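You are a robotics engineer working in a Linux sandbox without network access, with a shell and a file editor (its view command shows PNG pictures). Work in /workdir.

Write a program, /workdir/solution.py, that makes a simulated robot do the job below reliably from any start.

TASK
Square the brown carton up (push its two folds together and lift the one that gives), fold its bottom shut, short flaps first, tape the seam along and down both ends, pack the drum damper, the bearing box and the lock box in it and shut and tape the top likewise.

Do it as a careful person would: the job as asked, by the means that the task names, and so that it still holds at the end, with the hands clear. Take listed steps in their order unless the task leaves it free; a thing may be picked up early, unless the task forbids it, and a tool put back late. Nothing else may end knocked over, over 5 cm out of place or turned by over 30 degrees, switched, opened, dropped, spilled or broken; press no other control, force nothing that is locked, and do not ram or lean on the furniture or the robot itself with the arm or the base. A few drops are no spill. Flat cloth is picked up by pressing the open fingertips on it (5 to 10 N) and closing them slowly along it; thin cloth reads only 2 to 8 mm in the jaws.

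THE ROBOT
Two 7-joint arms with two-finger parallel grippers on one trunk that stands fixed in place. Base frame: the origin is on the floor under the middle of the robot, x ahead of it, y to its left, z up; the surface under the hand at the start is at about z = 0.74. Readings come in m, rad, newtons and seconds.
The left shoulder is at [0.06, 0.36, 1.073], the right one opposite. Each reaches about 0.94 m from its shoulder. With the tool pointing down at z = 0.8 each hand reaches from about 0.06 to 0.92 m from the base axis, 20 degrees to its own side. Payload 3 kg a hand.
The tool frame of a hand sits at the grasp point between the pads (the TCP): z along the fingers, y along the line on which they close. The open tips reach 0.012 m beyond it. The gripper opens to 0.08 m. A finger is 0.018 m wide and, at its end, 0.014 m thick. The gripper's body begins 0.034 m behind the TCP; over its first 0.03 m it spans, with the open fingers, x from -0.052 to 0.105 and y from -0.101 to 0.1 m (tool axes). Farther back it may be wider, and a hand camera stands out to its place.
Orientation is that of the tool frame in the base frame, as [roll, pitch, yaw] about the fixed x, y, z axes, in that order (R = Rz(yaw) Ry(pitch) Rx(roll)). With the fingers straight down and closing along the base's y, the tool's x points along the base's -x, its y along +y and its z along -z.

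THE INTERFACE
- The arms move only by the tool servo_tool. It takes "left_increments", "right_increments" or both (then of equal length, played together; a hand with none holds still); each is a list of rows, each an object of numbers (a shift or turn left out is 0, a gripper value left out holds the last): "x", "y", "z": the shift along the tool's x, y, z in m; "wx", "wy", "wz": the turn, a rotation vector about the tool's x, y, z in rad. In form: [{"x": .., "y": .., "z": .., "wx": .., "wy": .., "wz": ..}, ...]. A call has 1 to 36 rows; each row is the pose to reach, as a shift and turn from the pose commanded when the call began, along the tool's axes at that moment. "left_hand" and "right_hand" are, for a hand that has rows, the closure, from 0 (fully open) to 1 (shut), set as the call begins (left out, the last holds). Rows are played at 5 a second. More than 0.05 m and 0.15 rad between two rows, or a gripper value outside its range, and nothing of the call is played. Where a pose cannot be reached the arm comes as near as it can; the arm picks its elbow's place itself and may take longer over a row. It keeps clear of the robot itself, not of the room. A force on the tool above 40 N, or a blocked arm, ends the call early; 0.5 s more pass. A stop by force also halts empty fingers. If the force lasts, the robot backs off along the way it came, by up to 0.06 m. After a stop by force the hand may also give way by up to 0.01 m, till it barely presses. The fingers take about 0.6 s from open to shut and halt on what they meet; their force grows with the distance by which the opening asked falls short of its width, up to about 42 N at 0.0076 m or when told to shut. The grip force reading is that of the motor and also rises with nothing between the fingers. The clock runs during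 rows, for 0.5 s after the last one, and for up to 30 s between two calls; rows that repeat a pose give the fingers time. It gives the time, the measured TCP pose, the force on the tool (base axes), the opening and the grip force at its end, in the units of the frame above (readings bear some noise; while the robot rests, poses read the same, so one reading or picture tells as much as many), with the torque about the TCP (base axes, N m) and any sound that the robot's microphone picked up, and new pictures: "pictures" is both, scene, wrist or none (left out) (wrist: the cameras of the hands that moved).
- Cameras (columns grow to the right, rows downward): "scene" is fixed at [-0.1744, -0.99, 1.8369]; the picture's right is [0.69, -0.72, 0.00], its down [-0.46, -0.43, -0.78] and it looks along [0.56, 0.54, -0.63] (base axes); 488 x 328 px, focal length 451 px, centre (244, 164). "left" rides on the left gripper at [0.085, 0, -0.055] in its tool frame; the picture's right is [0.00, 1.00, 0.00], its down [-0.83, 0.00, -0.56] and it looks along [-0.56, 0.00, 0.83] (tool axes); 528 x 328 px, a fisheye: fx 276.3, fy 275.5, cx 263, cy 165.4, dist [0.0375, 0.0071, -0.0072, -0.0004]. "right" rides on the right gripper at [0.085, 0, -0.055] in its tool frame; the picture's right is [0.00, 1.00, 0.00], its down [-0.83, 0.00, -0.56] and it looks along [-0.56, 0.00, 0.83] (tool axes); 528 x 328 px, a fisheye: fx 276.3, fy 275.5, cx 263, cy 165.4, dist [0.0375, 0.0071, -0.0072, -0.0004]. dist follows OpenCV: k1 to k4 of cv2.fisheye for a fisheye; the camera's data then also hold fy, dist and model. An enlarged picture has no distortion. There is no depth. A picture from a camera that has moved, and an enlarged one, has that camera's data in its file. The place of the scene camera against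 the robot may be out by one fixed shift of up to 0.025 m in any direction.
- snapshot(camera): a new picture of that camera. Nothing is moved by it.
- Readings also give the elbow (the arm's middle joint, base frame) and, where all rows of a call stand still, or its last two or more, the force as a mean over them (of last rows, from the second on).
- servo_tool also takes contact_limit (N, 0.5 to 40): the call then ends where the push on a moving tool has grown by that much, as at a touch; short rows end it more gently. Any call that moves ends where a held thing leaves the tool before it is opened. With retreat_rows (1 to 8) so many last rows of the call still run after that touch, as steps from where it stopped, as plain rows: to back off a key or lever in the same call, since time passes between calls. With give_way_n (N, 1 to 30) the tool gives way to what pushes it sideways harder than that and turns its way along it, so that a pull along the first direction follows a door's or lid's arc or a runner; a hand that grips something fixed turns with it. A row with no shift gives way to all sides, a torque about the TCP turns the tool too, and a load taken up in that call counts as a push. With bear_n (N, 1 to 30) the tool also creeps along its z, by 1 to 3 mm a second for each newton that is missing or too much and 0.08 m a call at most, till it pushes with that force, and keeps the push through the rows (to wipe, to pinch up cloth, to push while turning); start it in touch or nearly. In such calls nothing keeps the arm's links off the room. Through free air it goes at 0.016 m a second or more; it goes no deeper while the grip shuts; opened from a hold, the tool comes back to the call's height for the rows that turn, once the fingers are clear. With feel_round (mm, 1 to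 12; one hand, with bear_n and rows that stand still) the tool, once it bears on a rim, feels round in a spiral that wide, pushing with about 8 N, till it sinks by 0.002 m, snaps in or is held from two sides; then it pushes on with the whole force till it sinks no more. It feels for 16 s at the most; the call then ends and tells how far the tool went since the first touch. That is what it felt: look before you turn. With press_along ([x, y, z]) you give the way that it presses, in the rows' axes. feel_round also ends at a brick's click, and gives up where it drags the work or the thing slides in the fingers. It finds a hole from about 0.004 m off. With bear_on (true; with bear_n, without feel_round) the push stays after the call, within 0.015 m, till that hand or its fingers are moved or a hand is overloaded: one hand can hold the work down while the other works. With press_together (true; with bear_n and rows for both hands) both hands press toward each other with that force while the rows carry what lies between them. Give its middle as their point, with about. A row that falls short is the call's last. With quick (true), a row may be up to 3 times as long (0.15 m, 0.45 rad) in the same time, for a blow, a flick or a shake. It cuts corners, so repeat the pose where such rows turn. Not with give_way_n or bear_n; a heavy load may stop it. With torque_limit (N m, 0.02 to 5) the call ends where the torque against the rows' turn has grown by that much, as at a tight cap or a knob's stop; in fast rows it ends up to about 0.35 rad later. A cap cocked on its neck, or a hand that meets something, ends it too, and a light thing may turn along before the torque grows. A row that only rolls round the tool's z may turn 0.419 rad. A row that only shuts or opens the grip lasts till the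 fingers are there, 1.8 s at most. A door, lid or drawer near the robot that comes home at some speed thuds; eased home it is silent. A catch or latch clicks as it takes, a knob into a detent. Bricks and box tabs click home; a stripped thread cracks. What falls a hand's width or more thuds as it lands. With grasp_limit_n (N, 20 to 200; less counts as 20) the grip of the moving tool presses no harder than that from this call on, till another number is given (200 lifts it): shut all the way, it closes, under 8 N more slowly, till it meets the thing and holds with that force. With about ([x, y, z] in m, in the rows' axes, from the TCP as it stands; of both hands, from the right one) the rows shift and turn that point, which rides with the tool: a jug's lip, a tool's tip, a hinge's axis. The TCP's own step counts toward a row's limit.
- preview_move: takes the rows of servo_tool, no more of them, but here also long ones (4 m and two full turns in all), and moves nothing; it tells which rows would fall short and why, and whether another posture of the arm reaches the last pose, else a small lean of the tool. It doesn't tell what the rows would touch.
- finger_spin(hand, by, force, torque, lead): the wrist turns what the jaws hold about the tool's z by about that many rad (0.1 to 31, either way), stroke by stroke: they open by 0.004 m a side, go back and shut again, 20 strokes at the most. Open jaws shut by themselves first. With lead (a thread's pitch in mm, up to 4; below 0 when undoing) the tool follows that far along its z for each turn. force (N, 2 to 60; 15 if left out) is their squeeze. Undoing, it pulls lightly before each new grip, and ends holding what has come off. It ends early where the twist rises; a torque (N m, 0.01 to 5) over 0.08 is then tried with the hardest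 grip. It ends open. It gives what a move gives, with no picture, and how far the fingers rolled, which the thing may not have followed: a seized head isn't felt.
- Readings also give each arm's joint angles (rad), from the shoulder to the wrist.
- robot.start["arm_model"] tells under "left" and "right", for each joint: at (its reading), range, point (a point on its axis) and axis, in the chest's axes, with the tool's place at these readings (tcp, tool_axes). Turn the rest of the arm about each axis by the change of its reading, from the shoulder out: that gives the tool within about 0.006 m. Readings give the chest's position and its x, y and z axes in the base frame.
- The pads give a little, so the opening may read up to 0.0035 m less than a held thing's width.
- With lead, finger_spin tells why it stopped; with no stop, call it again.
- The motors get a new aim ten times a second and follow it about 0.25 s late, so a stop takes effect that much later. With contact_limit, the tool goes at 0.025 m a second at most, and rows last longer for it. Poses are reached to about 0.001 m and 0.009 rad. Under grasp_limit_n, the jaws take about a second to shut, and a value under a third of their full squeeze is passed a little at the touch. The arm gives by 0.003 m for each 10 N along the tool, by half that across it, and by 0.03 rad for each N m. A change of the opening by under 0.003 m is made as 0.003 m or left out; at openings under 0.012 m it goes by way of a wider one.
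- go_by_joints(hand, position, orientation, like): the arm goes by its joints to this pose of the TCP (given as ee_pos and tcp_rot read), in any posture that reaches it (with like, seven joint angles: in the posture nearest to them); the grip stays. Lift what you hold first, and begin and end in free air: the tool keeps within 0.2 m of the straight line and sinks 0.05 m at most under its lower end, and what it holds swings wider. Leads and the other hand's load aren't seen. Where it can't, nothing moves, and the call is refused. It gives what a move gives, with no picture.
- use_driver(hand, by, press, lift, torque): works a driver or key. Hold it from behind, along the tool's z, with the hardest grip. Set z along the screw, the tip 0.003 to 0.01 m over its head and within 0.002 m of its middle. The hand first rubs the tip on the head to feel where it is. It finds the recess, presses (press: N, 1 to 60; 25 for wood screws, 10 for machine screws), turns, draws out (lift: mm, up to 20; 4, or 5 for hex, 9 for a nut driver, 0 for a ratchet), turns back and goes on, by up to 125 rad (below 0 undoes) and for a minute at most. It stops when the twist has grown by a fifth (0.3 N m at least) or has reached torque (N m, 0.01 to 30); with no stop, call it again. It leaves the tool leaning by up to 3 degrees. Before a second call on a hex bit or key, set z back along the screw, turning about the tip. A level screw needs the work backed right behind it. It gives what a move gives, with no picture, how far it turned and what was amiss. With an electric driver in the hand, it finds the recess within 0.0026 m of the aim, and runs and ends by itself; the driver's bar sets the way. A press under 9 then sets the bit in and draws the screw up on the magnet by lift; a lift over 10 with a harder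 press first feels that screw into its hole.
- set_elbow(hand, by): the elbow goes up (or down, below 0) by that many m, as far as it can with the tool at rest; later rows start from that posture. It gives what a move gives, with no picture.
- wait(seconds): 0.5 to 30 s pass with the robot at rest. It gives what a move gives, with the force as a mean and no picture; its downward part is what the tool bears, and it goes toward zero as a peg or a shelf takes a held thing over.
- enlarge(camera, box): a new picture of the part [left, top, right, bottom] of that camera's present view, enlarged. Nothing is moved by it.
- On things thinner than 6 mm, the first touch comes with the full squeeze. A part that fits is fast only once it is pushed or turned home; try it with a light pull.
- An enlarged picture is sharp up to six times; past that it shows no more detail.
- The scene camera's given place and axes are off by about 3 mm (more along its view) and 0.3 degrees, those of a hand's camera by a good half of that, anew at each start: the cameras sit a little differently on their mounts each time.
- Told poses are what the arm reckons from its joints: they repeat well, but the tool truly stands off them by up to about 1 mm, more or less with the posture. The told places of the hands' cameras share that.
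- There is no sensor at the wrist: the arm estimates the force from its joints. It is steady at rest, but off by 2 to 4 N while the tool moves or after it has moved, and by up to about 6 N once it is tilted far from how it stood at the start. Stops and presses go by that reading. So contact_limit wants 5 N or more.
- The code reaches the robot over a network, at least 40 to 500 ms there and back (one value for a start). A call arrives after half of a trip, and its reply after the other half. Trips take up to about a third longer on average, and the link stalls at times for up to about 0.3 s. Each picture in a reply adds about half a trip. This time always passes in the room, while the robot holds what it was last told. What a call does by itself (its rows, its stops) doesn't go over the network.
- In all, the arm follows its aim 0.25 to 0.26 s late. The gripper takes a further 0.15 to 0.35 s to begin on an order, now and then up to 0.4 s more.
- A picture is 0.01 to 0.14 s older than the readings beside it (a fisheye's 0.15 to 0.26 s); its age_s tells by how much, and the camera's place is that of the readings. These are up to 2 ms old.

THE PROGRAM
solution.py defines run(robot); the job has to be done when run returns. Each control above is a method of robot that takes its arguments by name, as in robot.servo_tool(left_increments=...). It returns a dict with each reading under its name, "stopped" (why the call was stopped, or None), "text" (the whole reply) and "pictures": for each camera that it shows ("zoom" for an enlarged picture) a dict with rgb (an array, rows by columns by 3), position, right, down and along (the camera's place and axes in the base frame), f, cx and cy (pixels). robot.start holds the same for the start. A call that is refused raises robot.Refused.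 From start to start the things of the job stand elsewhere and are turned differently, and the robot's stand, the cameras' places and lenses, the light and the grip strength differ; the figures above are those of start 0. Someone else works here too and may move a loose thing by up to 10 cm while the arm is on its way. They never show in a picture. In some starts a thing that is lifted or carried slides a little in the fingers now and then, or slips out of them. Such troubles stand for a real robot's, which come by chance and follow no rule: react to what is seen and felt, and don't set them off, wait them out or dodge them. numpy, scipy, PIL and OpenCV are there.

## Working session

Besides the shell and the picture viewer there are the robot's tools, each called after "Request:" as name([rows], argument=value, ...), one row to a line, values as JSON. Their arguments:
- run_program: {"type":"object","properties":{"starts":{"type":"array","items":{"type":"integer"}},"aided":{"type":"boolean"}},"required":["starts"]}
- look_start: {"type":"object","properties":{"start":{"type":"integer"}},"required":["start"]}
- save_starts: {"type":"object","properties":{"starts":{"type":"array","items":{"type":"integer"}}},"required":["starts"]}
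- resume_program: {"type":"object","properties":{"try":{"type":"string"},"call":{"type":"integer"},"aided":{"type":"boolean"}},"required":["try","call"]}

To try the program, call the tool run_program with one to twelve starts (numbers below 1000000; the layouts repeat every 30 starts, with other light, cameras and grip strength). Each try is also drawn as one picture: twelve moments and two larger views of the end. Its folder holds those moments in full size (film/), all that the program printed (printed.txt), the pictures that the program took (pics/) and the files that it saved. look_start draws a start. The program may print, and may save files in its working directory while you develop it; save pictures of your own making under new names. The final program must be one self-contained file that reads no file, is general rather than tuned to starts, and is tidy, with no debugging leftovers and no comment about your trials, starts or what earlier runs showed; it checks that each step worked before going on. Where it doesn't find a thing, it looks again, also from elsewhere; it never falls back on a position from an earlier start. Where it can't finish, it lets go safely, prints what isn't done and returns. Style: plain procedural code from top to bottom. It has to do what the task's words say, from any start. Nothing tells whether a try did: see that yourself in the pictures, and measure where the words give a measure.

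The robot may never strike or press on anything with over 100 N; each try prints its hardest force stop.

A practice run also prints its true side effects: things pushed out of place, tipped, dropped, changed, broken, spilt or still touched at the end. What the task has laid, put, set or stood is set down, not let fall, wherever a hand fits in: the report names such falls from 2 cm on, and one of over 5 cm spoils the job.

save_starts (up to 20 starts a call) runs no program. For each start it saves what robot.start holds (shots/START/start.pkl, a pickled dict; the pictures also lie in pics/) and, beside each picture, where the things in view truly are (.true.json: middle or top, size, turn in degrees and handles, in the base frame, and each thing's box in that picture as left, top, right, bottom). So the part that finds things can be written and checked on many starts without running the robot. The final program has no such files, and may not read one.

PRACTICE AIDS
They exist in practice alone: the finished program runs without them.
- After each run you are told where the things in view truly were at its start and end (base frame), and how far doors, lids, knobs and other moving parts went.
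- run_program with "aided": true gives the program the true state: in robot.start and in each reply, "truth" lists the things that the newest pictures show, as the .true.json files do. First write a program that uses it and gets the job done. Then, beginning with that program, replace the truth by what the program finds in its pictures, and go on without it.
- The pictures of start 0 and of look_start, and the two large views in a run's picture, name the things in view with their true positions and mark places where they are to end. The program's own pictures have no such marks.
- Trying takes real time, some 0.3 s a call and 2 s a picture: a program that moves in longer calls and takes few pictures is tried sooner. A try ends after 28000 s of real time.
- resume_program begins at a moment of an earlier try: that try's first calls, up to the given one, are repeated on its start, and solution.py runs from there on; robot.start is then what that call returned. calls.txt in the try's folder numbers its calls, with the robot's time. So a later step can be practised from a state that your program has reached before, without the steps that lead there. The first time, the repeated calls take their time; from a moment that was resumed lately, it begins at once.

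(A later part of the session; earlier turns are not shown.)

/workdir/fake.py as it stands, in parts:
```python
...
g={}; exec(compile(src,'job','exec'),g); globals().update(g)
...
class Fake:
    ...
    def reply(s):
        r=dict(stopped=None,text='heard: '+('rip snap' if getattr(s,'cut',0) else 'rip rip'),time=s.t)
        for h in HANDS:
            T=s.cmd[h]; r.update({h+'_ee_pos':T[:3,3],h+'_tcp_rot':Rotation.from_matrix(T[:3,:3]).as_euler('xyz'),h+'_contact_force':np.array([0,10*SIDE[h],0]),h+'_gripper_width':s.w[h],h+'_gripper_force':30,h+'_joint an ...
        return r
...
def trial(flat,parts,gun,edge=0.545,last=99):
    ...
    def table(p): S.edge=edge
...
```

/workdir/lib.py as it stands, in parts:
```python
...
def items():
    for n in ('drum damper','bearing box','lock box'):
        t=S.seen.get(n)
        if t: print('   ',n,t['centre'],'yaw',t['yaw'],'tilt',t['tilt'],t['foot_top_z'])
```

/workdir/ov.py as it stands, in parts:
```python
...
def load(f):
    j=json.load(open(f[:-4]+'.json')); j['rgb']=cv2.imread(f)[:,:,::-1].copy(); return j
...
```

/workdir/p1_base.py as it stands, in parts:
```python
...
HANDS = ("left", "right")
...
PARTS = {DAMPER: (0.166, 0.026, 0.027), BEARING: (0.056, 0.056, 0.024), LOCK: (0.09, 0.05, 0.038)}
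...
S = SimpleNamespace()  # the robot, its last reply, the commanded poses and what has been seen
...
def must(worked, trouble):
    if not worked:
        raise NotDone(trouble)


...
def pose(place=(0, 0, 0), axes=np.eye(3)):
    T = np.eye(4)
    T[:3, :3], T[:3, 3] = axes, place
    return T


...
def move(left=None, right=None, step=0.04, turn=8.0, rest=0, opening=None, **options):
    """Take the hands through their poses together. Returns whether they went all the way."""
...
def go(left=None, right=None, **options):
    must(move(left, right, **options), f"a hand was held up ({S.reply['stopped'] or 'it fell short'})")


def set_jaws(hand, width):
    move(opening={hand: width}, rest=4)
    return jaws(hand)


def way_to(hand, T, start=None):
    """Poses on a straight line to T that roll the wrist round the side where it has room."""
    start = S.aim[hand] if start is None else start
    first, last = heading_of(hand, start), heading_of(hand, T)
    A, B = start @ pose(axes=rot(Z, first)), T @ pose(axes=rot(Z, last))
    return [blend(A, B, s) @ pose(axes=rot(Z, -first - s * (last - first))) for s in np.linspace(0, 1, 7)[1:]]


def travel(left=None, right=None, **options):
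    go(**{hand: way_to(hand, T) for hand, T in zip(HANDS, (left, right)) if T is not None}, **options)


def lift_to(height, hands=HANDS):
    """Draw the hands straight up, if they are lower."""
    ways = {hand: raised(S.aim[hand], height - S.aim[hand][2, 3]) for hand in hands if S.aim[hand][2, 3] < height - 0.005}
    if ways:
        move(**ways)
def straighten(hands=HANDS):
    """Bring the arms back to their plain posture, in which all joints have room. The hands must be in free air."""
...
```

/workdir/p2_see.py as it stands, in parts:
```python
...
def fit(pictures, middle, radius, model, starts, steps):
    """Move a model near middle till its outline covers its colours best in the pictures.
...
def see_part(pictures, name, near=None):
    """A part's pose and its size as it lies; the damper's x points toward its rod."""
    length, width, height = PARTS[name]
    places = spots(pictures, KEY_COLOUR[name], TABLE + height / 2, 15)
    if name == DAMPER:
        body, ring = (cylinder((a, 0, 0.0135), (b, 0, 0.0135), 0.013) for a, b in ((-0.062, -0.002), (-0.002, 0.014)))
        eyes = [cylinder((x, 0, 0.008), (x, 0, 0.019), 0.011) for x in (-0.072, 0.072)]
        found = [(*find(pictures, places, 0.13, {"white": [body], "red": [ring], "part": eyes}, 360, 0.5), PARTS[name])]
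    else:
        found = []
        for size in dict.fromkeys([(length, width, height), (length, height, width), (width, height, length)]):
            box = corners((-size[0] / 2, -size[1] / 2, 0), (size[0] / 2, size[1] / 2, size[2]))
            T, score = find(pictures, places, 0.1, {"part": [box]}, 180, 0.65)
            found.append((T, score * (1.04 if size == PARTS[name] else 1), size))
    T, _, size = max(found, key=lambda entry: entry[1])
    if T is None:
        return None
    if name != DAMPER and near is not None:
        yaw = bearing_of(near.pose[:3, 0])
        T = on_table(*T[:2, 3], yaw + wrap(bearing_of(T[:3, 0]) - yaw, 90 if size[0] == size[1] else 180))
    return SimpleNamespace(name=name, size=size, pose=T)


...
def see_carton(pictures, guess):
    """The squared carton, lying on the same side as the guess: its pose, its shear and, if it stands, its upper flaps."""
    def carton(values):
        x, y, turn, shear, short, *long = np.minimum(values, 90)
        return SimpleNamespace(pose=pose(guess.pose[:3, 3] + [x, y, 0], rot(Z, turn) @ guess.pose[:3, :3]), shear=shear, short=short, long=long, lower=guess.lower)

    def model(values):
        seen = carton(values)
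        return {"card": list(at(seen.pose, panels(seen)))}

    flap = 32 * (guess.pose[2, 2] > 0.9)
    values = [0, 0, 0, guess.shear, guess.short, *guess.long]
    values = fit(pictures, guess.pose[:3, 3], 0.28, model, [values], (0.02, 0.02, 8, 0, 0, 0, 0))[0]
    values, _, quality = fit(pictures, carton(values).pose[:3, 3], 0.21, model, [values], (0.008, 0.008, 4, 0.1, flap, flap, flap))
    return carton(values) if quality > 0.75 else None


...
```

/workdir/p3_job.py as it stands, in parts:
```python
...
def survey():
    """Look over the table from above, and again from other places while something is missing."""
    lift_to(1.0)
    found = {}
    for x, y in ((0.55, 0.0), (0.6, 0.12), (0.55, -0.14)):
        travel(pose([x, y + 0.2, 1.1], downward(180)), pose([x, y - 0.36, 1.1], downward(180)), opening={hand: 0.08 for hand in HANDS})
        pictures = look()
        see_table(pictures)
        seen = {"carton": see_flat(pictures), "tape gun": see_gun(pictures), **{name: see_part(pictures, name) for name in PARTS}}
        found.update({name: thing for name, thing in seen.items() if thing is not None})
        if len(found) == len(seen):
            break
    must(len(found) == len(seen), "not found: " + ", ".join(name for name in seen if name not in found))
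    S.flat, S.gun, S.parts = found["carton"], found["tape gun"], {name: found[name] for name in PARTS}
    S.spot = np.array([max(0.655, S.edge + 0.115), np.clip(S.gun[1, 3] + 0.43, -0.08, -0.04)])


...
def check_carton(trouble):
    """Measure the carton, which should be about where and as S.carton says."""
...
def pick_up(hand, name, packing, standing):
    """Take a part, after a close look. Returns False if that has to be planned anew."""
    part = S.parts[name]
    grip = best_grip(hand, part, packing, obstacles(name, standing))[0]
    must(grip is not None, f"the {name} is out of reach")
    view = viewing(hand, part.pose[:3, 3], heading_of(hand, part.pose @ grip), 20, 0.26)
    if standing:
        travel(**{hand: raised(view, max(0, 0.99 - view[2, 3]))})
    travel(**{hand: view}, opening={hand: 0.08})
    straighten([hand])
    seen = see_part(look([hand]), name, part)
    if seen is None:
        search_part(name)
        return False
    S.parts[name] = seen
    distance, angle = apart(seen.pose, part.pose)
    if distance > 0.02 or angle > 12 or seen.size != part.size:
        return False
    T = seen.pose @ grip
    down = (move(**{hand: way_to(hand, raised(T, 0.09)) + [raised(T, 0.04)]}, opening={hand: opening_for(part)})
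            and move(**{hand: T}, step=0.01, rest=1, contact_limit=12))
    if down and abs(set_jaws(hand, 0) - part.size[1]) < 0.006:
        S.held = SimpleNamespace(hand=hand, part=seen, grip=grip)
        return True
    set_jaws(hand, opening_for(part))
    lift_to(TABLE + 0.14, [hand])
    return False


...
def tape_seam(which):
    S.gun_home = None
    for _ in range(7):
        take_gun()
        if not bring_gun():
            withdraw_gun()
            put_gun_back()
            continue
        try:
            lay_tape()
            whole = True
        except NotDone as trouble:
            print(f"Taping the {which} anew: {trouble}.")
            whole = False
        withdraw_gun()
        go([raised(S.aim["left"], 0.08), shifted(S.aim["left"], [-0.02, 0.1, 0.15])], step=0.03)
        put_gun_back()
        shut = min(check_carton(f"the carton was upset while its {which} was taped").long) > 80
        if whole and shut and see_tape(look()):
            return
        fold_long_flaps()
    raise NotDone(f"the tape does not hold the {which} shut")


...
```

```bash
cd /workdir && cat aid.py mk3.py fake.py
```

```text
# ================= development shim (not part of the final program)
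import json, time, copy
AID = SimpleNamespace(truth={}, seen={}, n=0, looks=[], lo=None, calls=0, use=USE, verbose=VERBOSE)
LO, HI = np.array([-2.86, -1.73, -2.86, .105, -2.86, -.576, -3.65]), np.array([2.86, 1.73, 2.86, 3.04, 2.86, 3.12, 2.08])
def r3(v, n=3): return np.round(np.asarray(v, float), n).tolist()
def _keep(r, new=False):
    t = r.get('truth')
    if t:
        t = t.get('things', t) if isinstance(t, dict) else t
        if new: AID.seen = {}
        AID.seen.update({a['name']: a for a in t}); AID.truth.update(AID.seen)
    return r
class Spy:
    def __init__(s, r): s.r = r; s.start = r.start; s.Refused = r.Refused
    def __getattr__(s, name):
        def f(**k):
            import sys
            r = _keep(getattr(s.r, name)(**k)); AID.calls += 1
            if name in ('servo_tool', 'set_elbow', 'go_by_joints'):
                fr = sys._getframe(1); chain = []
                while fr and fr.f_code.co_name != 'run':
                    if fr.f_code.co_name not in ('move', 'go', 'travel', '<lambda>'): chain.append('%s:%d' % (fr.f_code.co_name, fr.f_lineno))
                    fr = fr.f_back
                hs = [h for h in HANDS if h + '_increments' in k or k.get('hand') == h]
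                out = []
                for h in hs:
                    q = np.array(r[h + '_joint angles']); m = np.minimum(q - LO, HI - q); m[3] -= 0.35
                    out.append('%s %s F%s w%.4f' % (h[0], r3(r[h + '_ee_pos'], 4), r3(r[h + '_contact_force'], 0), r[h + '_gripper_width']) + (' Q%d %s' % (m.argmin() + 1, r3(q, 2)) if m.min() < 0.12 or name != 'servo_tool' else ''))
                extra = [l[:150] for l in r['text'].split('\n') if l and not l.startswith(('time', 'left_', 'right_', 'chest', 'left joints', 'right joints', 'stops so'))]
                print('#%d t%.0f %s' % (AID.calls, r['time'], chain[0] if chain else ''), *out, *extra, file=AID.log, flush=True)
                if (r['stopped'] and 'as was asked' not in r['stopped']) or any('reach' in e or 'short' in e for e in extra): print('  ! #%d' % AID.calls, chain[:2], str(r['stopped'] or extra)[:140], file=AID.seelog, flush=True)
                if chain and chain[0].startswith(('bring_gun', 'withdraw_gun')) and 'right' in hs and 'left' not in hs and S.gun_in_hand and 'contact_limit' not in k and robot_aided():
                    g = {a['name']: a for a in (lambda t: t.get('things', t) if isinstance(t, dict) else t)(s.r.snapshot(camera='right').get('truth') or [])}.get('red tape gun'); AID.calls += 1
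                    T = pose(r['right_ee_pos'], Rotation.from_euler('xyz', r['right_tcp_rot']).as_matrix())
                    if g: print('     ingrip #%d %s mm grip %.0f' % (AID.calls, r3((at(GUN_HOLD @ inv(T), g['centre']) - [0, 0, 0.029]) * 1000, 0), r['right_gripper_force']), file=AID.seelog, flush=True)
            return r
        return f
def robot_aided(): return bool(AID.truth)
_look = look
def look(hands=HANDS):
    AID.seen = {}
    pics = _look(hands); AID.n += 1
    AID.looks.append(dict(n=AID.n, call=AID.calls, step=AID.step, hands=list(hands), truth=copy.deepcopy(AID.seen), jaws=[jaws(h) for h in hands], tools=[measured(h).tolist() for h in HANDS], pos=[list(map(float, p['position'])) for p in pics],
                          carton=None if not hasattr(S, 'carton') else {k: np.asarray(v).tolist() for k, v in vars(S.carton).items()}))
    json.dump(AID.looks, open('looks.json', 'w'))
    return pics
def true_carton(seen, guess):
    P = []; Q = []
    side = {'front': (0, -.0765, .0505), 'back': (0, .0765, .0505), 'left': (.107, 0, .047), 'right': (-.107, 0, .047)}
    for n, t in seen.items():
        w = n.split()
        if n == 'brown carton': P.append((0, -.0765, 0)); Q.append(t['centre'])
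        elif n.endswith('wall'): P.append((*side[w[2]][:2], 0)); Q.append(t['centre'])
        elif n.endswith('flap'): s = side[w[2]]; P.append((s[0], s[1], s[2] * (1 if w[3] == 'top' else -1))); Q.append(t['pivot'])
    if len(P) < 4: return None
    th = [t['now'] if 'back' not in n else 180 - t['now'] for n, t in seen.items() if n.endswith('wall')]; th = np.mean(th) if th else 90
    P = np.array(P); Q = np.array(Q); P[:, 0] -= P[:, 1] * cos(th); P[:, 1] *= sin(th)
    R = Rotation.align_vectors(Q - Q.mean(0), P - P.mean(0))[0].as_matrix(); c = Q.mean(0) - R @ P.mean(0)
    sg = np.sign(np.diag(R.T @ guess.pose[:3, :3])); R = R * sg
    off = Rotation.from_matrix(R @ guess.pose[:3, :3].T).as_rotvec(degrees=True)
    end, other = ('top', 'bottom') if sg[2] > 0 else ('bottom', 'top')
    ang = lambda w, e: seen.get('brown carton %s %s flap' % (w, e), {}).get('now')
    names = ('back', 'front') if sg[1] > 0 else ('front', 'back')
    out = copy.deepcopy(guess); out.pose = pose([c[0], c[1], guess.pose[2, 3]], rot(Z, off[2]) @ guess.pose[:3, :3])
    out.shear = -sg[0] * sg[1] / np.tan(np.radians(th)); out.long = [g if ang(n, end) is None else ang(n, end) for n, g in zip(names, guess.long)]
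    sh = [ang(w, end) for w in ('left', 'right') if ang(w, end) is not None]; out.short = min(sh) if sh else guess.short
    out.note = 'dz %.4f tip %.1f short %s other %s' % (c[2] - guess.pose[2, 3], np.hypot(*off[:2]), [ang(w, end) for w in ('left', 'right')], [ang(w, other) for w in side])
    out.bad = np.hypot(*off[:2]) > 15 or th < 45
    return out
def tell(c): return '%s yaw %.1f shear %.2f long %s' % (r3(c.pose[:2, 3], 4), wrap(bearing_of(c.pose[:3, np.argmin(abs(c.pose[2, :2]))]), 90), c.shear, r3(c.long, 0))
def both(name, true, show):
    real = globals().get(name)
    def f(*a):
        t = true(*a); v = None
        if real:
            t0 = time.process_time(); v = real(*a); t0 = time.process_time() - t0
        if show: print(file=None if AID.verbose or name == 'see_carton' else AID.log, end=''); print('   %s #%d' % (name[4:], AID.calls), *[x for x in a[1:] if isinstance(x, str)], show(t, v) + (' (%.1fs)' % t0 if real and t0 > 3 else ''), file=AID.seelog, flush=True)
        return v if name in AID.use or 'all' in AID.use else t
    globals()[name] = f
def t_table(pics): S.edge = getattr(S, 'edge', 0.545)
def t_flat(pics):
    c = AID.seen.get('brown carton') or AID.seen.get('brown carton inside') and None
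    if c: return on_table(*c['centre'][:2], c['yaw'] + 90) @ pose([0, -0.075, 0])
    c = AID.seen.get('brown carton front top flap')
    if c: return on_table(*c['pivot'][:2], bearing_of(np.subtract(c['centre'], c['pivot']))) @ pose([-0.0505, -0.075, 0])
def t_gun(pics):
    g = AID.seen.get('red tape gun')
    if not g and 'see_gun' not in AID.use and 'all' not in AID.use:
        S.robot.snapshot(camera='scene'); g = AID.truth.get('red tape gun')
        if not g:
            keep = dict(S.aim); go(right=pose([0.62, -0.5, 1.1], downward(180))); S.robot.snapshot(camera='right'); g = AID.truth.get('red tape gun'); go(right=keep['right'])
        AID.looks[-1]['truth']['red tape gun'] = g
    return on_table(*g['centre'][:2], g['yaw']) if g else None
def t_part(pics, name, near=None):
    g = AID.seen.get(name)
    if not g: return None
    yaw = g['yaw'] if near is None else bearing_of(near.pose[:3, 0]) + wrap(g['yaw'] - bearing_of(near.pose[:3, 0]), 90 if name == BEARING else 180)
    if name == DAMPER: yaw = AID.rod + wrap(g['yaw'] - AID.rod, 180)
    return SimpleNamespace(name=name, size=PARTS[name], pose=on_table(*g['centre'][:2], yaw))
AID.rod = 20
def t_carton(pics, guess):
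    c = true_carton(AID.seen, guess)
    if c is None: return None
    AID.note = c.note; bad = c.bad; del c.note, c.bad
    return None if bad else c
def t_inside(pics, name):
    g = AID.seen.get(name); AID.note = str(g and (r3(at(inv(rim()), g['centre'])), g['yaw'], g['tilt']))
    return bool(g) and bool(np.all(np.abs(at(inv(rim()), g['centre'])) < (0.1, 0.075, 0.1)))
def planar(t, v):
    if t is None or v is None: return '%s | %s' % tuple(None if a is None else (r3(a[:2, 3]), round(bearing_of(a[:3, 0]))) for a in (t, v))
    return 'true %s %.0f err %s mm %.1f deg' % (r3(t[:2, 3]), bearing_of(t[:3, 0]), r3((v - t)[:2, 3] * 1000, 1), wrap(bearing_of(v[:3, 0]) - bearing_of(t[:3, 0]), 90))
if 'see_table' not in globals():
    see_table = t_table
    def is_table(points): return bool(np.all((points[:, 0] > S.edge) & (points[:, 1] < 0.47)))
both('see_flat', t_flat, planar); both('see_gun', t_gun, planar)
both('see_part', t_part, lambda t, v: planar(t and t.pose, v and v.pose))
both('see_carton', t_carton, lambda t, v: (tell(t) if t else 'None') + ' ' + getattr(AID, 'note', '') + ('' if v is None else ' | SEEN ' + tell(v)))
both('see_inside', t_inside, lambda t, v: '%s %s seen %s' % (t, AID.note, v))
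both('see_tape', lambda pics: True, lambda t, v: str(v))
_run = run
AID.states = {}
def dump(v):
    if isinstance(v, SimpleNamespace): return {'__ns': dump(vars(v))}
    if isinstance(v, dict): return {k: dump(x) for k, x in v.items()}
    if isinstance(v, np.ndarray): return {'__a': v.tolist()}
    if isinstance(v, tuple): return {'__t': [dump(x) for x in v]}
    if isinstance(v, list): return [dump(x) for x in v]
    return v.item() if isinstance(v, np.generic) else v
def undump(v):
        if '__ns' in v: return SimpleNamespace(**undump(v['__ns']))
        if '__a' in v: return np.array(v['__a'])
        if '__t' in v: return tuple(map(undump, v['__t']))
        return {k: undump(x) for k, x in v.items()}
    return [undump(x) for x in v] if isinstance(v, list) else v
def resume(): vars(S).update(undump(STATE))
def _named(name, step):
    def f():
        AID.states[name] = dict(call=AID.calls, S=dump({k: v for k, v in vars(S).items() if k in ('spot', 'edge', 'carton', 'gun', 'gun_home', 'parts', 'flat', 'table', 'white')})); json.dump(AID.states, open('states.json', 'w'))
        AID.step = name; print('== %s #%d t%.0f' % (name, AID.calls, S.reply.get('time', 0)), file=AID.seelog, flush=True); print('==', name, file=AID.log); step()
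    return f
def run(robot):
    global STEPS
    AID.log = open('moves.txt', 'w'); AID.seelog = open('seen.txt', 'w'); AID.calls = CALL0; _keep(robot.start); robot = Spy(robot)
    if 'left_ee_pos' not in robot.start: robot.start = robot.wait(seconds=0.5)
    steps = STEPS[FIRST:LAST]
    if FIRST: steps = (('resume', resume),) + steps
    STEPS = tuple((n, _named(n, f)) for n, f in steps)
    _run(robot); AID.log.close()
#!/usr/bin/env python3
# mk3.py USE [RUN STEPNUMBER [LAST]] : builds solution.py with the shim, resuming at a step of an earlier run
import sys,json,ast
a=sys.argv[1:]+['']*4; first,last,call,state=0,99,0,None
if a[1]:
    st=json.load(open('runs/%s/states.json'%a[1])); first=int(a[2]); last=int(a[3] or 99)
    src=open('p3_job.py').read(); import re
    name=re.findall(r'^    \("([a-z ]+)", ',src[src.index('STEPS = ('):],re.M)[first]
    call,state=st[name]['call'],st[name]['S']; print('resume',a[1],'call',call,name)
s=''.join(open(f).read() for f in ('p1_base.py','p2_see.py','p3_job.py'))+'\nUSE, VERBOSE, FIRST, LAST, CALL0 = %r, 0, %d, %d, %d\nSTATE = %r\n'%(a[0],first,last,call,state)+open('aid.py').read()
ast.parse(s); open('solution.py','w').write(s)
import sys,json,copy,numpy as np
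from kin import fk,ik,M
import kin
src=''.join(open(f).read() for f in ('p1_base.py','p2_see.py','p3_job.py'))
g={}; exec(compile(src,'job','exec'),g); globals().update(g)
LO,HI=np.array(M['left']['range']).T
def follow(h,q,B,null=None):
    A=fk(h,q); d,a=apart(A,B); n=max(1,int(np.ceil(max(d/0.02,a/4))))
    for j in range(n):
        T=blend(A,B,(j+1)/n)
        for k in range(3):
            C,P,W=fk(h,q,True)
            e=np.r_[T[:3,3]-C[:3,3],0.3*Rotation.from_matrix(T[:3,:3]@C[:3,:3].T).as_rotvec()]
            J=np.vstack([np.cross(W,C[:3,3]-P).T,0.3*W.T])
            free=np.ones(7)
            for r in range(2):
                Jp=(J*free).T@np.linalg.inv((J*free)@J.T+1e-5*np.eye(6)); dq=Jp@e
                hit=(q+dq<LO)|(q+dq>HI)
                if not hit.any(): break
                free[hit]=0
            if null is not None: dq+=(np.eye(7)-Jp@J)@null(q)
            q=np.clip(q+dq*min(1,0.3/max(abs(dq).max(),1e-9)),LO,HI)
    return q
import os; TRACE=os.environ.get('TRACE')
class Fake:
    class Refused(Exception): pass
    def __init__(s):
        s.q={h:np.array(M[h]['at']) for h in HANDS}; s.cmd={h:fk(h,s.q[h]) for h in HANDS}; s.w={h:0.08 for h in HANDS}; s.t=0; s.start=s.reply(); s.worst={}
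    def reply(s):
        r=dict(stopped=None,text='heard: '+('rip snap' if getattr(s,'cut',0) else 'rip rip'),time=s.t)
        for h in HANDS:
            T=s.cmd[h]; r.update({h+'_ee_pos':T[:3,3],h+'_tcp_rot':Rotation.from_matrix(T[:3,:3]).as_euler('xyz'),h+'_contact_force':np.array([0,10*SIDE[h],0]),h+'_gripper_width':s.w[h],h+'_gripper_force':30,h+'_joint angles':s.q[h]})
        return r
    def servo_tool(s,**k):
        fr=sys._getframe(1)
        while fr.f_code.co_name in ('move','go','travel','roll','set_jaws','lift_to'): fr=fr.f_back
        s.cut=fr.f_code.co_name=='lay_tape' and 'lean' in fr.f_locals
        where='%s:%d'%(fr.f_code.co_name,fr.f_lineno-OFF); n=0
        for h in HANDS:
            if h+'_hand' in k:
                s.w[h]=0.08*(1-k[h+'_hand'])
                if s.w[h]==0: s.w[h]={'grip_gun':0.022,'carry_by_flap':0.003}.get(fr.f_code.co_name,PARTS.get(fr.f_locals.get('name'),(0,0))[1])
            A=s.cmd[h]; rows=k.get(h+'_increments',[]); n=max(n,len(rows)); bad=None
            for r in rows:
                B=A@pose([r['x'],r['y'],r['z']],Rotation.from_rotvec([r['wx'],r['wy'],r['wz']]).as_matrix())
                d,a=apart(s.cmd[h],B); assert d<=0.05 and a<=8.59,(where,d,a)
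                q0=s.q[h]; q=s.q[h]=follow(h,q0,B); s.cmd[h]=B
                m=np.minimum(q-LO-0.45*(np.arange(7)==3),HI-q); T,P,W=fk(h,q,True); e=apart(T,B)[0]; jump=abs(q-q0).max()
                low=hand_points(B,s.w[h])[:,2].min()-TABLE; arm=min(P[3][2]-0.07,P[4][2]-0.06)-TABLE
                sc=min(m.min()-0.12,(0.002-e)*100,0.4-jump,(arm-0.06)*5)
                if sc<0 and (bad is None or sc<bad[0]): bad=(sc,'%s %s q%d margin %.2f err %.3f jump %.2f arm %.2f'%(where,h,m.argmin()+1,m.min(),e,jump,arm),np.round(q,2).tolist(),np.round(B[:3,3],3).tolist())
            if rows and TRACE and where.startswith(TRACE): print('      T',where,h,np.round(s.q[h],2).tolist())
            if bad: print('   ',*bad[1:])
        s.t+=n*0.2+0.7; return s.reply()
    def go_by_joints(s,hand,position,orientation,like):
        q0=s.q[hand]; s.q[hand]=follow(hand,np.array(like),pose(position,Rotation.from_euler('xyz',orientation).as_matrix()))
        if TRACE: print('      J',hand,np.round(q0,2),np.round(like,2),np.round(s.q[hand],2))
        s.t+=2; return s.reply()
    def set_elbow(s,hand,by):
        for i in range(40): s.q[hand]=follow(hand,s.q[hand],s.cmd[hand],lambda q:np.array([0,0,-0.1*np.clip(q[2],-.5,.5),0,0,0,0]))
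        s.t+=2; return s.reply()
OFF=len((open('p1_base.py').read()+open('p2_see.py').read()).split('\n'))-1
def trial(flat,parts,gun,edge=0.545,last=99):
    r=Fake(); g['look']=lambda hands=HANDS:[]
    def table(p): S.edge=edge
    g['see_table']=table; g['is_table']=lambda P: bool(np.all((P[:,0]>edge)&(P[:,1]<0.47)))
    st={'n':0}
    def see_flat(p):
        st['n']+=1
        return on_table(*flat[:2],flat[2]+90)@pose([0,-0.075,0]) if st['n']<3 else on_table(S.spot[0],S.spot[1]-0.075)
    g['see_flat']=see_flat; g['see_gun']=lambda p:on_table(*gun)
    g['see_part']=lambda p,name,near=None: near or SimpleNamespace(name=name,size=PARTS[name],pose=on_table(*parts[list(PARTS).index(name)]))
    g['see_carton']=lambda p,c:c; g['see_inside']=lambda p,n:True; g['see_tape']=lambda p:True
    def named(n,f):
        def h():
            if last!=99 and n.startswith('packing'): S.carton=SimpleNamespace(pose=pose([0.66,-0.08,0.7925]),shear=0,short=0,long=[-70,-70],lower=90)
            f()
            if n.startswith('clearing'): print('   staged',[(np.round(p.pose[:2,3],2).tolist(),round(bearing_of(p.pose[:3,0]))) for p in S.parts.values()])
        return h
    steps=STEPS; g['STEPS']=[(n,named(n,f)) for i,(n,f) in enumerate(STEPS) if last==99 or i in last]
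    if last!=99: S.carton=SimpleNamespace(pose=pose([0.66,-0.08,0.7925]),shear=0,short=0,long=[-70,-70],lower=90)
    g['run'](r); print('   time',round(r.t))
L={0:((.75,-.13,-108),[(.66,.07,12),(.70,.17,-73),(.86,.17,8)],(.84,-.57,10)),
1:((.74,-.18,-121),[(.71,.01,-8),(.69,.2,-69),(.84,.21,-35)],(.75,-.52,-8)),
3:((.67,-.14,-85),[(.8,.06,2),(.72,.18,-51),(.91,.15,-16)],(.84,-.54,24)),
6:((.69,-.17,-63),[(.76,.06,-41),(.61,.15,-84),(.79,.18,-11)],(.76,-.5,6)),
10:((.72,-.1,-112),[(.74,.06,-6),(.6,.1,-89),(.69,.23,-33)],(.73,-.56,17)),
12:((.73,-.17,-83),[(.67,.03,7),(.63,.16,-90),(.9,.09,-24)],(.78,-.6,-5)),
18:((.71,-.17,-97),[(.75,.07,-37),(.6,.06,-100),(.75,.21,-23)],(.78,-.6,-5)),
19:((.65,-.23,-64),[(.67,-.07,6),(.66,.09,-50),(.87,-.05,-1)],(.78,-.62,-5))}
if __name__=='__main__':
    for a in sys.argv[1:]:
        print('start',a); trial(*L[int(a.rstrip('p'))],last=(0,1,2,8,9,10) if a.endswith('p') else 99)
```

```bash
cd /workdir && cp p3_job.py p3_job_048b.py && python3 - <<'E'
import re
s=open('p2_see.py').read()
s=s.replace('{"part": [box]}, 180, 0.65)','{"part": [box]}, 180, 0.5)')
open('p2_see.py','w').write(s)
s=open('p3_job.py').read()
s=s.replace('''        shut = min(check_carton(f"the carton was upset while its {which} was taped").long) > 80''','''        shut = min(check_carton(f"the carton was upset while its {which} was taped").long) > 65''')
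s=s.replace('''    if down and abs(set_jaws(hand, 0) - part.size[1]) < 0.006:
        S.held = SimpleNamespace(hand=hand, part=seen, grip=grip)
        return True
''','''    width = set_jaws(hand, 0) if down else 0
    if min(abs(width - side) for side in PARTS[name][1:]) < 0.006:
        seen.size = (seen.size[0], width, seen.size[2]) if abs(width - seen.size[1]) > 0.006 else seen.size
        S.held = SimpleNamespace(hand=hand, part=seen, grip=grip)
        return True
''')
open('p3_job.py','w').write(s)
s=open('aid.py').read()
s=s.replace("'spot', 'edge', 'carton'","'spot', 'edge', 'left_edge', 'carton'")
open('aid.py','w').write(s)
s=open('fake.py').read()
s=s.replace("def table(p): S.edge=edge","def table(p): S.edge=edge; S.left_edge=left")
s=s.replace("g['see_table']=table; g['is_table']=lambda P: bool(np.all((P[:,0]>edge)&(P[:,1]<0.47)))","g['see_table']=table; g['see_slide']=lambda p:0.0")
s=s.replace("def trial(flat,parts,gun,edge=0.545,last=99):","def trial(flat,parts,gun,edge=0.545,left=0.485,last=99):")
s=s.replace("g['look']=lambda hands=HANDS:[]","g['look']=lambda hands=HANDS:[None]")
s=s.replace("(.84,-.54,24)),","(.84,-.54,24),0.587),").replace("(.78,-.62,-5))}","(.78,-.62,-5),0.545,0.38)}")
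open('fake.py','w').write(s)
E
python3 fake.py 6 12 19 3
```

```text
start 6
   staged [([0.73, 0.29], 0), ([0.73, 0.38], 0), ([0.79, 0.18], -11)]
    pick_up:173 left q7 margin 0.05 err 0.000 jump 0.07 arm 0.13 [-0.13, 0.69, 0.18, 2.13, 0.42, -0.25, -3.6] [0.703, 0.38, 0.799]
    pick_up:174 left q7 margin 0.04 err 0.000 jump 0.02 arm 0.09 [-0.16, 0.8, 0.2, 2.08, 0.39, -0.31, -3.61] [0.703, 0.38, 0.759]
    pick_up:175 left q7 margin 0.04 err 0.000 jump 0.00 arm 0.09 [-0.16, 0.8, 0.2, 2.08, 0.39, -0.31, -3.61] [0.703, 0.38, 0.759]
    lower_into_carton:541 left q7 margin 0.04 err 0.000 jump 0.08 arm 0.12 [-0.14, 0.72, 0.19, 2.11, 0.41, -0.27, -3.6] [0.703, 0.38, 0.787]
The carton is packed and taped at the bottom and the top.
   time 618
start 12
   staged [([0.73, 0.31], 0), ([0.73, 0.4], 0), ([0.76, 0.22], 0)]
    pick_up:173 left q7 margin 0.02 err 0.000 jump 0.07 arm 0.13 [-0.2, 0.69, 0.21, 2.13, 0.4, -0.24, -3.63] [0.703, 0.4, 0.799]
    pick_up:174 left q7 margin 0.01 err 0.000 jump 0.02 arm 0.09 [-0.22, 0.8, 0.23, 2.08, 0.37, -0.3, -3.64] [0.703, 0.4, 0.759]
    pick_up:175 left q7 margin 0.01 err 0.000 jump 0.00 arm 0.09 [-0.22, 0.8, 0.23, 2.08, 0.37, -0.3, -3.64] [0.703, 0.4, 0.759]
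    lower_into_carton:541 left q7 margin 0.01 err 0.000 jump 0.08 arm 0.12 [-0.21, 0.72, 0.22, 2.11, 0.39, -0.26, -3.63] [0.703, 0.4, 0.787]
The carton is packed and taped at the bottom and the top.
   time 643
start 19
    make_ready:214 left q5 margin 0.00 err 0.083 jump 0.11 arm 0.44 [-0.18, 0.19, 0.25, 1.92, -2.86, -0.57, 1.47] [0.62, 0.28, 1.1]
    pick_up:162 left q5 margin 0.00 err 0.077 jump 0.23 arm 0.43 [0.05, 0.22, 0.04, 1.9, -2.86, -0.57, 1.41] [0.623, 0.264, 1.084]
   staged [([0.79, 0.25], 0), ([0.76, 0.31], 0), ([0.64, 0.28], 45)]
The carton is packed and taped at the bottom and the top.
   time 669
start 3
   staged [([0.71, 0.31], 0), ([0.71, 0.22], 0), ([0.71, 0.4], 0)]
    bring_gun:680 right q4 margin 0.11 err 0.000 jump 0.00 arm 0.33 [0.08, 1.12, 0.12, 0.67, 1.15, 1.33, 1.37] [0.858, -0.08, 1.052]
    quarter_turn:353 left q4 margin 0.08 err 0.000 jump 0.00 arm 0.16 [0.21, 1.38, 0.13, 0.64, 0.88, 1.67, -1.07] [0.704, 0.008, 0.828]
    quarter_turn:354 left q4 margin -0.01 err 0.000 jump 0.00 arm 0.14 [0.21, 1.46, 0.13, 0.54, 0.87, 1.69, -1.06] [0.704, 0.008, 0.814]
    quarter_turn:355 left q4 margin 0.06 err 0.000 jump 0.07 arm 0.15 [0.2, 1.42, 0.12, 0.61, 0.88, 1.68, -1.08] [0.704, 0.015, 0.814]
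    lower_into_carton:541 left q4 margin -0.09 err 0.005 jump 0.36 arm 0.32 [0.6, 1.14, 0.11, 0.47, 0.0, 1.72, -2.64] [0.662, -0.107, 0.983]
    pack:559 left q4 margin -0.05 err 0.005 jump 0.06 arm 0.33 [0.6, 1.12, 0.11, 0.5, 0.0, 1.71, -2.64] [0.662, -0.107, 0.983]
The carton is packed and taped at the bottom and the top.
   time 637
```

```bash
cd /workdir && python3 ev.py table 2>&1 | tail -30; python3 ev.py moved 2>&1 | tail -20
```

```text
045_start0 [0.54, 0.485]; 045_start10 [0.54, 0.485]; 045_start12 [0.54, 0.485]; 045_start3 [0.59, 0.485]; 047_start1 [0.535, 0.485]; 047_start12 [0.54, 0.485]; 047_start2 [0.54, 0.48]; 047_start4 [0.54, 0.485]; 048_start1 [0.535, 0.485]; 048_start4 [0.54, 0.485]; 048_start5 [0.54, 0.485]; 048_start7 [0.54, 0.485]; 031_start0 [0.54, 0.485]; 031_start1 [0.535, 0.485]; 031_start10 [0.54, 0.485]; 031_start11 [0.54, 0.485]; 031_start12 [0.54, 0.485]; 031_start2 [0.545, 0.48]; 031_start4 [0.545, 0.485]; 031_start5 [0.54, 0.485]; 031_start6 [0.54, 0.485]; 031_start7 [0.54, 0.48]; 031_start8 [0.54, 0.485]; 031_start9 [0.54, 0.48]; 047_start2 /401_left.png no carton; seen None [0.41, 0.0]
047_start4 /088_left.png foldin NOT SEEN [0.75, 0.69]
047_start4 /099_left.png foldin [3.3, 2.3, -0.8, -0.7, 0.1, 0.2, 0.0] 0.87 [65.0, 0.0, -0.0]
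047_start4 /174_left.png taping [2.4, 2.7, 0.9, 0.3, -8.0, -8.0, -8.0] 0.94 [90.0, 90.0, 90.0]
047_start4 /189_left.png turnin [2.7, 2.3, 0.9, -0.3, 0.1, 0.0, 0.0] 0.95 [90.0, 90.0, 90.0]
047_start4 /201_left.png turnin [2.3, 2.7, 0.3, -0.3, 0.0, 0.0, -0.1] 0.96 [90.0, 90.0, 90.0]
047_start4 /388_left.png no carton; seen None [0.39, 0.34]
047_start4 /392_left.png no carton; seen None [0.38, 0.38]
048_start4 /088_left.png foldin NOT SEEN [0.71, 0.68]
048_start4 /099_left.png foldin [3.6, 3.2, 0.2, 0.2, 0.1, 0.2, 0.0] 0.88 [65.0, 0.0, -0.0]
048_start4 /194_left.png turnin NOT SEEN [0.71, 0.67]
048_start4 /206_left.png turnin [2.6, 2.1, -0.1, 0.3, 0.0, 0.0, -0.1] 0.96 [90.0, 90.0, 90.0]
048_start4 /349_left.png taping [2.3, 1.5, 0.8, -0.3, -7.9, -8.0, -12.2] 0.94 [90.0, 90.0, 90.0]
048_start7 /108_left.png standi [2.3, 2.0, 0.1, 2.2, 1.9, 0.1, 2.9] 0.89 [0.0, 0.0, 0.0]
048_start7 /131_left.png foldin [2.8, 2.0, -1.2, -1.6, 0.1, -1.8, 3.8] 0.9 [64.0, 0.0, -0.0]
048_start7 /207_left.png taping [1.9, 3.8, -0.6, -0.4, 0.1, 0.0, -3.8] 0.96 [90.0, 90.0, 90.0]
048_start7 /222_left.png turnin NOT SEEN [0.76, 0.71]
moved 99 mean [ 1.43  0.52 -0.11 -0.26 -0.1  -1.49 -0.89  0.94  0.24] sd [1.14 1.85 0.52 0.9  2.38 3.76 3.85 0.03 0.03] 
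   min [ -1.33  -3.79  -1.63  -2.21 -12.88 -16.   -12.16   0.87   0.18] max [3.63 3.8  1.47 2.48 3.02 2.92 3.84 0.98 0.45]
BY 47/1 [0.5, 1.7, 0.0] 47/12 [1.0, -1.0, -0.5] 47/2 [1.2, 0.5, 0.4] 47/4 [2.2, 1.8, 0.3] 48/1 [0.2, 2.0, -0.1] 48/4 [2.2, 1.5, 0.1] 48/5 [2.3, 0.5, 0.1] 48/7 [1.1, 1.5, -0.4]
```

```bash
cd /workdir && python3 - <<'E'
s=open('p1_base.py').read()
s=s.replace('''def travel(left=None, right=None, **options):
    go(**{hand: way_to(hand, T) for hand, T in zip(HANDS, (left, right)) if T is not None}, **options)
''','''def travel(left=None, right=None, **options):
    """Take the hands through free air; an arm that runs out of room in a joint changes its posture and goes on."""
    goals = {hand: T for hand, T in zip(HANDS, (left, right)) if T is not None}
    if not move(**{hand: way_to(hand, T) for hand, T in goals.items()}, **options):
        must(not S.reply["stopped"], f"a hand was held up ({S.reply['stopped']})")
        straighten(goals)
        go(**{hand: way_to(hand, T) for hand, T in goals.items()}, **options)
''')
open('p1_base.py','w').write(s)
s=open('p2_see.py').read()
s=s.replace('''    values = [0, 0, 0, guess.shear, guess.short, *guess.long]
    values = fit(pictures, guess.pose[:3, 3], 0.28, model, [values], (0.02, 0.02, 8, 0, 0, 0, 0))[0]
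''','''    shifts = (0, -0.04, 0.04, -0.08, 0.08)
    starts = [(x, y, 0, guess.shear, guess.short, *guess.long) for x in shifts for y in shifts]
    values = fit(pictures, guess.pose[:3, 3], 0.28, model, starts, (0.02, 0.02, 8, 0, 0, 0, 0))[0]
''')
open('p2_see.py','w').write(s)
E
python3 ev.py moved 2>&1 | grep -E "NOT|mean|min" ; python3 ev.py carton 2>&1 | grep -E "NOT|mean|min"; grep -n "moved" ev.py; tail -3 runs/045_start3/printed.txt; grep -E "==|carton" runs/045_start3/seen.txt | cut -c1-200
```

```text
moved 105 mean [ 1.45  0.57 -0.06 -0.2  -0.07 -1.38 -0.74  0.94  0.24] sd [1.12 1.82 0.59 0.96 2.35 3.68 3.81 0.03 0.03] 
   min [ -1.33  -3.79  -1.63  -2.21 -12.88 -16.   -12.16   0.87   0.18] max [3.63 3.8  2.69 3.48 3.84 2.92 3.84 0.98 0.3 ]
carton 105 mean [ 1.39  0.66 -0.03 -0.05 -0.16 -1.29 -0.84  0.94  0.24] sd [1.16 1.75 0.54 0.98 2.44 3.46 3.81 0.03 0.03] 
   min [ -1.15  -3.96  -1.72  -2.21 -12.88 -12.16 -12.16   0.87   0.18] max [3.64 3.54 1.66 2.88 3.84 2.92 3.84 0.98 0.3 ]
50:    if what in('carton','moved') and 'carton' in t:
56:        if what=='moved':
The carton is packed and taped at the bottom and the top.
== finding the things #0 t0
== clearing a place to work on #8 t10
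== squaring the carton up #45 t95
   carton #77 [0.6616, -0.0766] yaw -0.2 shear -0.02 long [0.0, 0.0] dz 0.0002 tip 0.0 short [0.0, 0.1] other [0.1, 0.0, 0.0, -0.0]
== standing it bottom up #77 t167
   carton #88 [0.6492, -0.08] yaw 0.3 shear 0.01 long [0.0, 0.0] dz -0.0022 tip 1.5 short [0.0, 0.1] other [0.1, 0.5, 0.0, 0.0]
== folding the bottom shut #88 t189
   carton #97 [0.6492, -0.0807] yaw 0.5 shear 0.02 long [0.0, 0.0] dz -0.0022 tip 1.5 short [63.1, 63.8] other [0.1, 0.5, 0.2, -0.0]
   carton #107 [0.6605, -0.0805] yaw -0.1 shear 0.02 long [0.0, -0.0] dz -0.0002 tip 0.0 short [63.0, 63.7] other [-0.5, 0.5, 0.2, -0.0]
== taping the bottom #124 t274
   carton #168 [0.6612, -0.0845] yaw 0.9 shear 0.04 long [90.0, 90.0] dz -0.0002 tip 0.0 short [89.9, 89.9] other [1.6, 1.3, 0.1, -0.0]
== turning the carton upright #171 t395
   carton #182 [0.6523, -0.08] yaw 1.1 shear 0.04 long [90.0, 90.0] dz -0.0028 tip 2.3 short [89.9, 89.9] other [1.2, 1.2, 0.2, -0.0]
   carton #193 [0.6585, -0.0805] yaw -0.9 shear 0.04 long [90.0, 90.0] dz 0.0001 tip 0.0 short [89.8, 89.9] other [1.2, 1.2, 0.2, -0.0]
== spreading the top flaps #193 t439
   carton #202 [0.657, -0.0825] yaw -1.0 shear -0.04 long [-70.0, -73.0] dz 0.0001 tip 0.0 short [0.2, 0.0] other [90.1, 90.0, 89.8, 89.8]
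== packing the drum damper #202 t458
   carton #217 [0.657, -0.082] yaw -1.2 shear -0.04 long [-70.0, -73.0] dz 0.0001 tip 0.0 short [0.2, 0.0] other [90.1, 90.0, 89.8, 89.8]
== packing the bearing box #220 t498
   carton #236 [0.657, -0.082] yaw -1.2 shear -0.04 long [-70.0, -73.0] dz 0.0001 tip 0.0 short [0.2, 0.0] other [90.0, 90.0, 89.7, 89.7]
== packing the lock box #239 t538
   carton #254 [0.657, -0.082] yaw -1.2 shear -0.04 long [-70.0, -73.0] dz 0.0001 tip 0.0 short [0.2, 0.0] other [90.0, 90.0, 89.7, 89.7]
== folding the top shut #257 t577
== taping the top #277 t644
   carton #316 [0.6575, -0.084] yaw -2.6 shear -0.04 long [90.0, 90.0] dz 0.0001 tip 0.0 short [89.9, 89.9] other [90.0, 90.0, 89.7, 89.7]
```

```bash
cd /workdir && cat > v/edges.py <<'E'
import pickle,sys,numpy as np
src=''.join(open(f).read() for f in ('p1_base.py','p2_see.py'))
g={}; exec(src,g)
import json,glob
for i in range(20):
    st=pickle.load(open('shots/%d/start.pkl'%i,'rb'))
    t=json.load(open(glob.glob('shots/%d/pics/*scene.true.json'%i)[0])); t=t.get('things',t) if isinstance(t,dict) else t
    pics=[g['with_tones'](dict(st['pictures'][h])) for h in ('left','right')]
    try: g['see_table'](pics)
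    except Exception as e: print(e)
    d={a['name']:a for a in t}
    print(i,round(g['S'].edge,3),round(g['S'].left_edge,3),np.round(st['pictures']['scene']['position'],2),[(n,np.round(a['centre'][:2],2).tolist()) for n,a in d.items() if 'leaf' in n or 'gun' in n or 'slip' in n or 'card' in n][:3])
E
python3 v/edges.py
```

```text
0 0.54 0.485 [-0.17 -0.99  1.84] []
1 0.535 0.485 [ 0.45 -0.67  1.54] []
2 0.54 0.305 [ 0.55 -0.79  1.4 ] []
3 0.59 0.485 [ 0.86 -0.69  1.48] []
4 0.545 0.485 [0.46 0.09 1.73] [('red tape gun', [0.78, -0.53]), ('leaflet', [1.0, -0.08])]
5 0.54 0.485 [ 0.55 -0.59  1.55] []
6 0.54 0.485 [ 0.36 -0.06  1.69] [('red tape gun', [0.76, -0.5])]
7 0.54 0.48 [ 0.63 -0.69  1.48] []
8 0.54 0.485 [ 0.59 -0.78  1.44] []
9 0.54 0.48 [ 0.13 -0.8   1.59] []
10 0.54 0.485 [ 0.45 -0.5   1.52] []
11 0.54 0.485 [ 0.62 -0.74  1.42] []
12 0.54 0.488 [ 0.61 -0.69  1.49] []
13 0.54 0.48 [0.17 0.9  1.26] []
14 0.54 0.49 [ 0.7  -0.61  1.61] []
15 0.54 0.48 [ 0.34 -0.98  1.57] [('red tape gun', [0.77, -0.58])]
16 0.54 0.49 [ 0.25 -0.6   1.3 ] []
17 0.54 0.485 [ 0.47 -0.69  1.58] []
18 0.54 0.485 [ 0.54 -0.77  1.36] []
19 0.54 0.38 [ 0.51 -0.89  1.34] []
```

```bash
cd /workdir && sed -i 's/S.spot = np.array(\[max(0.655, S.edge + 0.115), /S.spot = np.array([np.clip(S.edge + 0.115, 0.655, 0.67), /' p3_job.py && python3 fake.py 3 19 && python3 mk3.py all
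```

```text
start 3
   staged [([0.71, 0.31], 0), ([0.71, 0.22], 0), ([0.71, 0.4], 0)]
The carton is packed and taped at the bottom and the top.
   time 638
start 19
    make_ready:214 left q5 margin 0.00 err 0.083 jump 0.11 arm 0.44 [-0.18, 0.19, 0.25, 1.92, -2.86, -0.57, 1.47] [0.62, 0.28, 1.1]
    pick_up:162 left q5 margin 0.00 err 0.077 jump 0.23 arm 0.43 [0.05, 0.22, 0.04, 1.9, -2.86, -0.57, 1.41] [0.623, 0.264, 1.084]
   staged [([0.79, 0.25], 0), ([0.76, 0.31], 0), ([0.64, 0.28], 45)]
The carton is packed and taped at the bottom and the top.
   time 669
```

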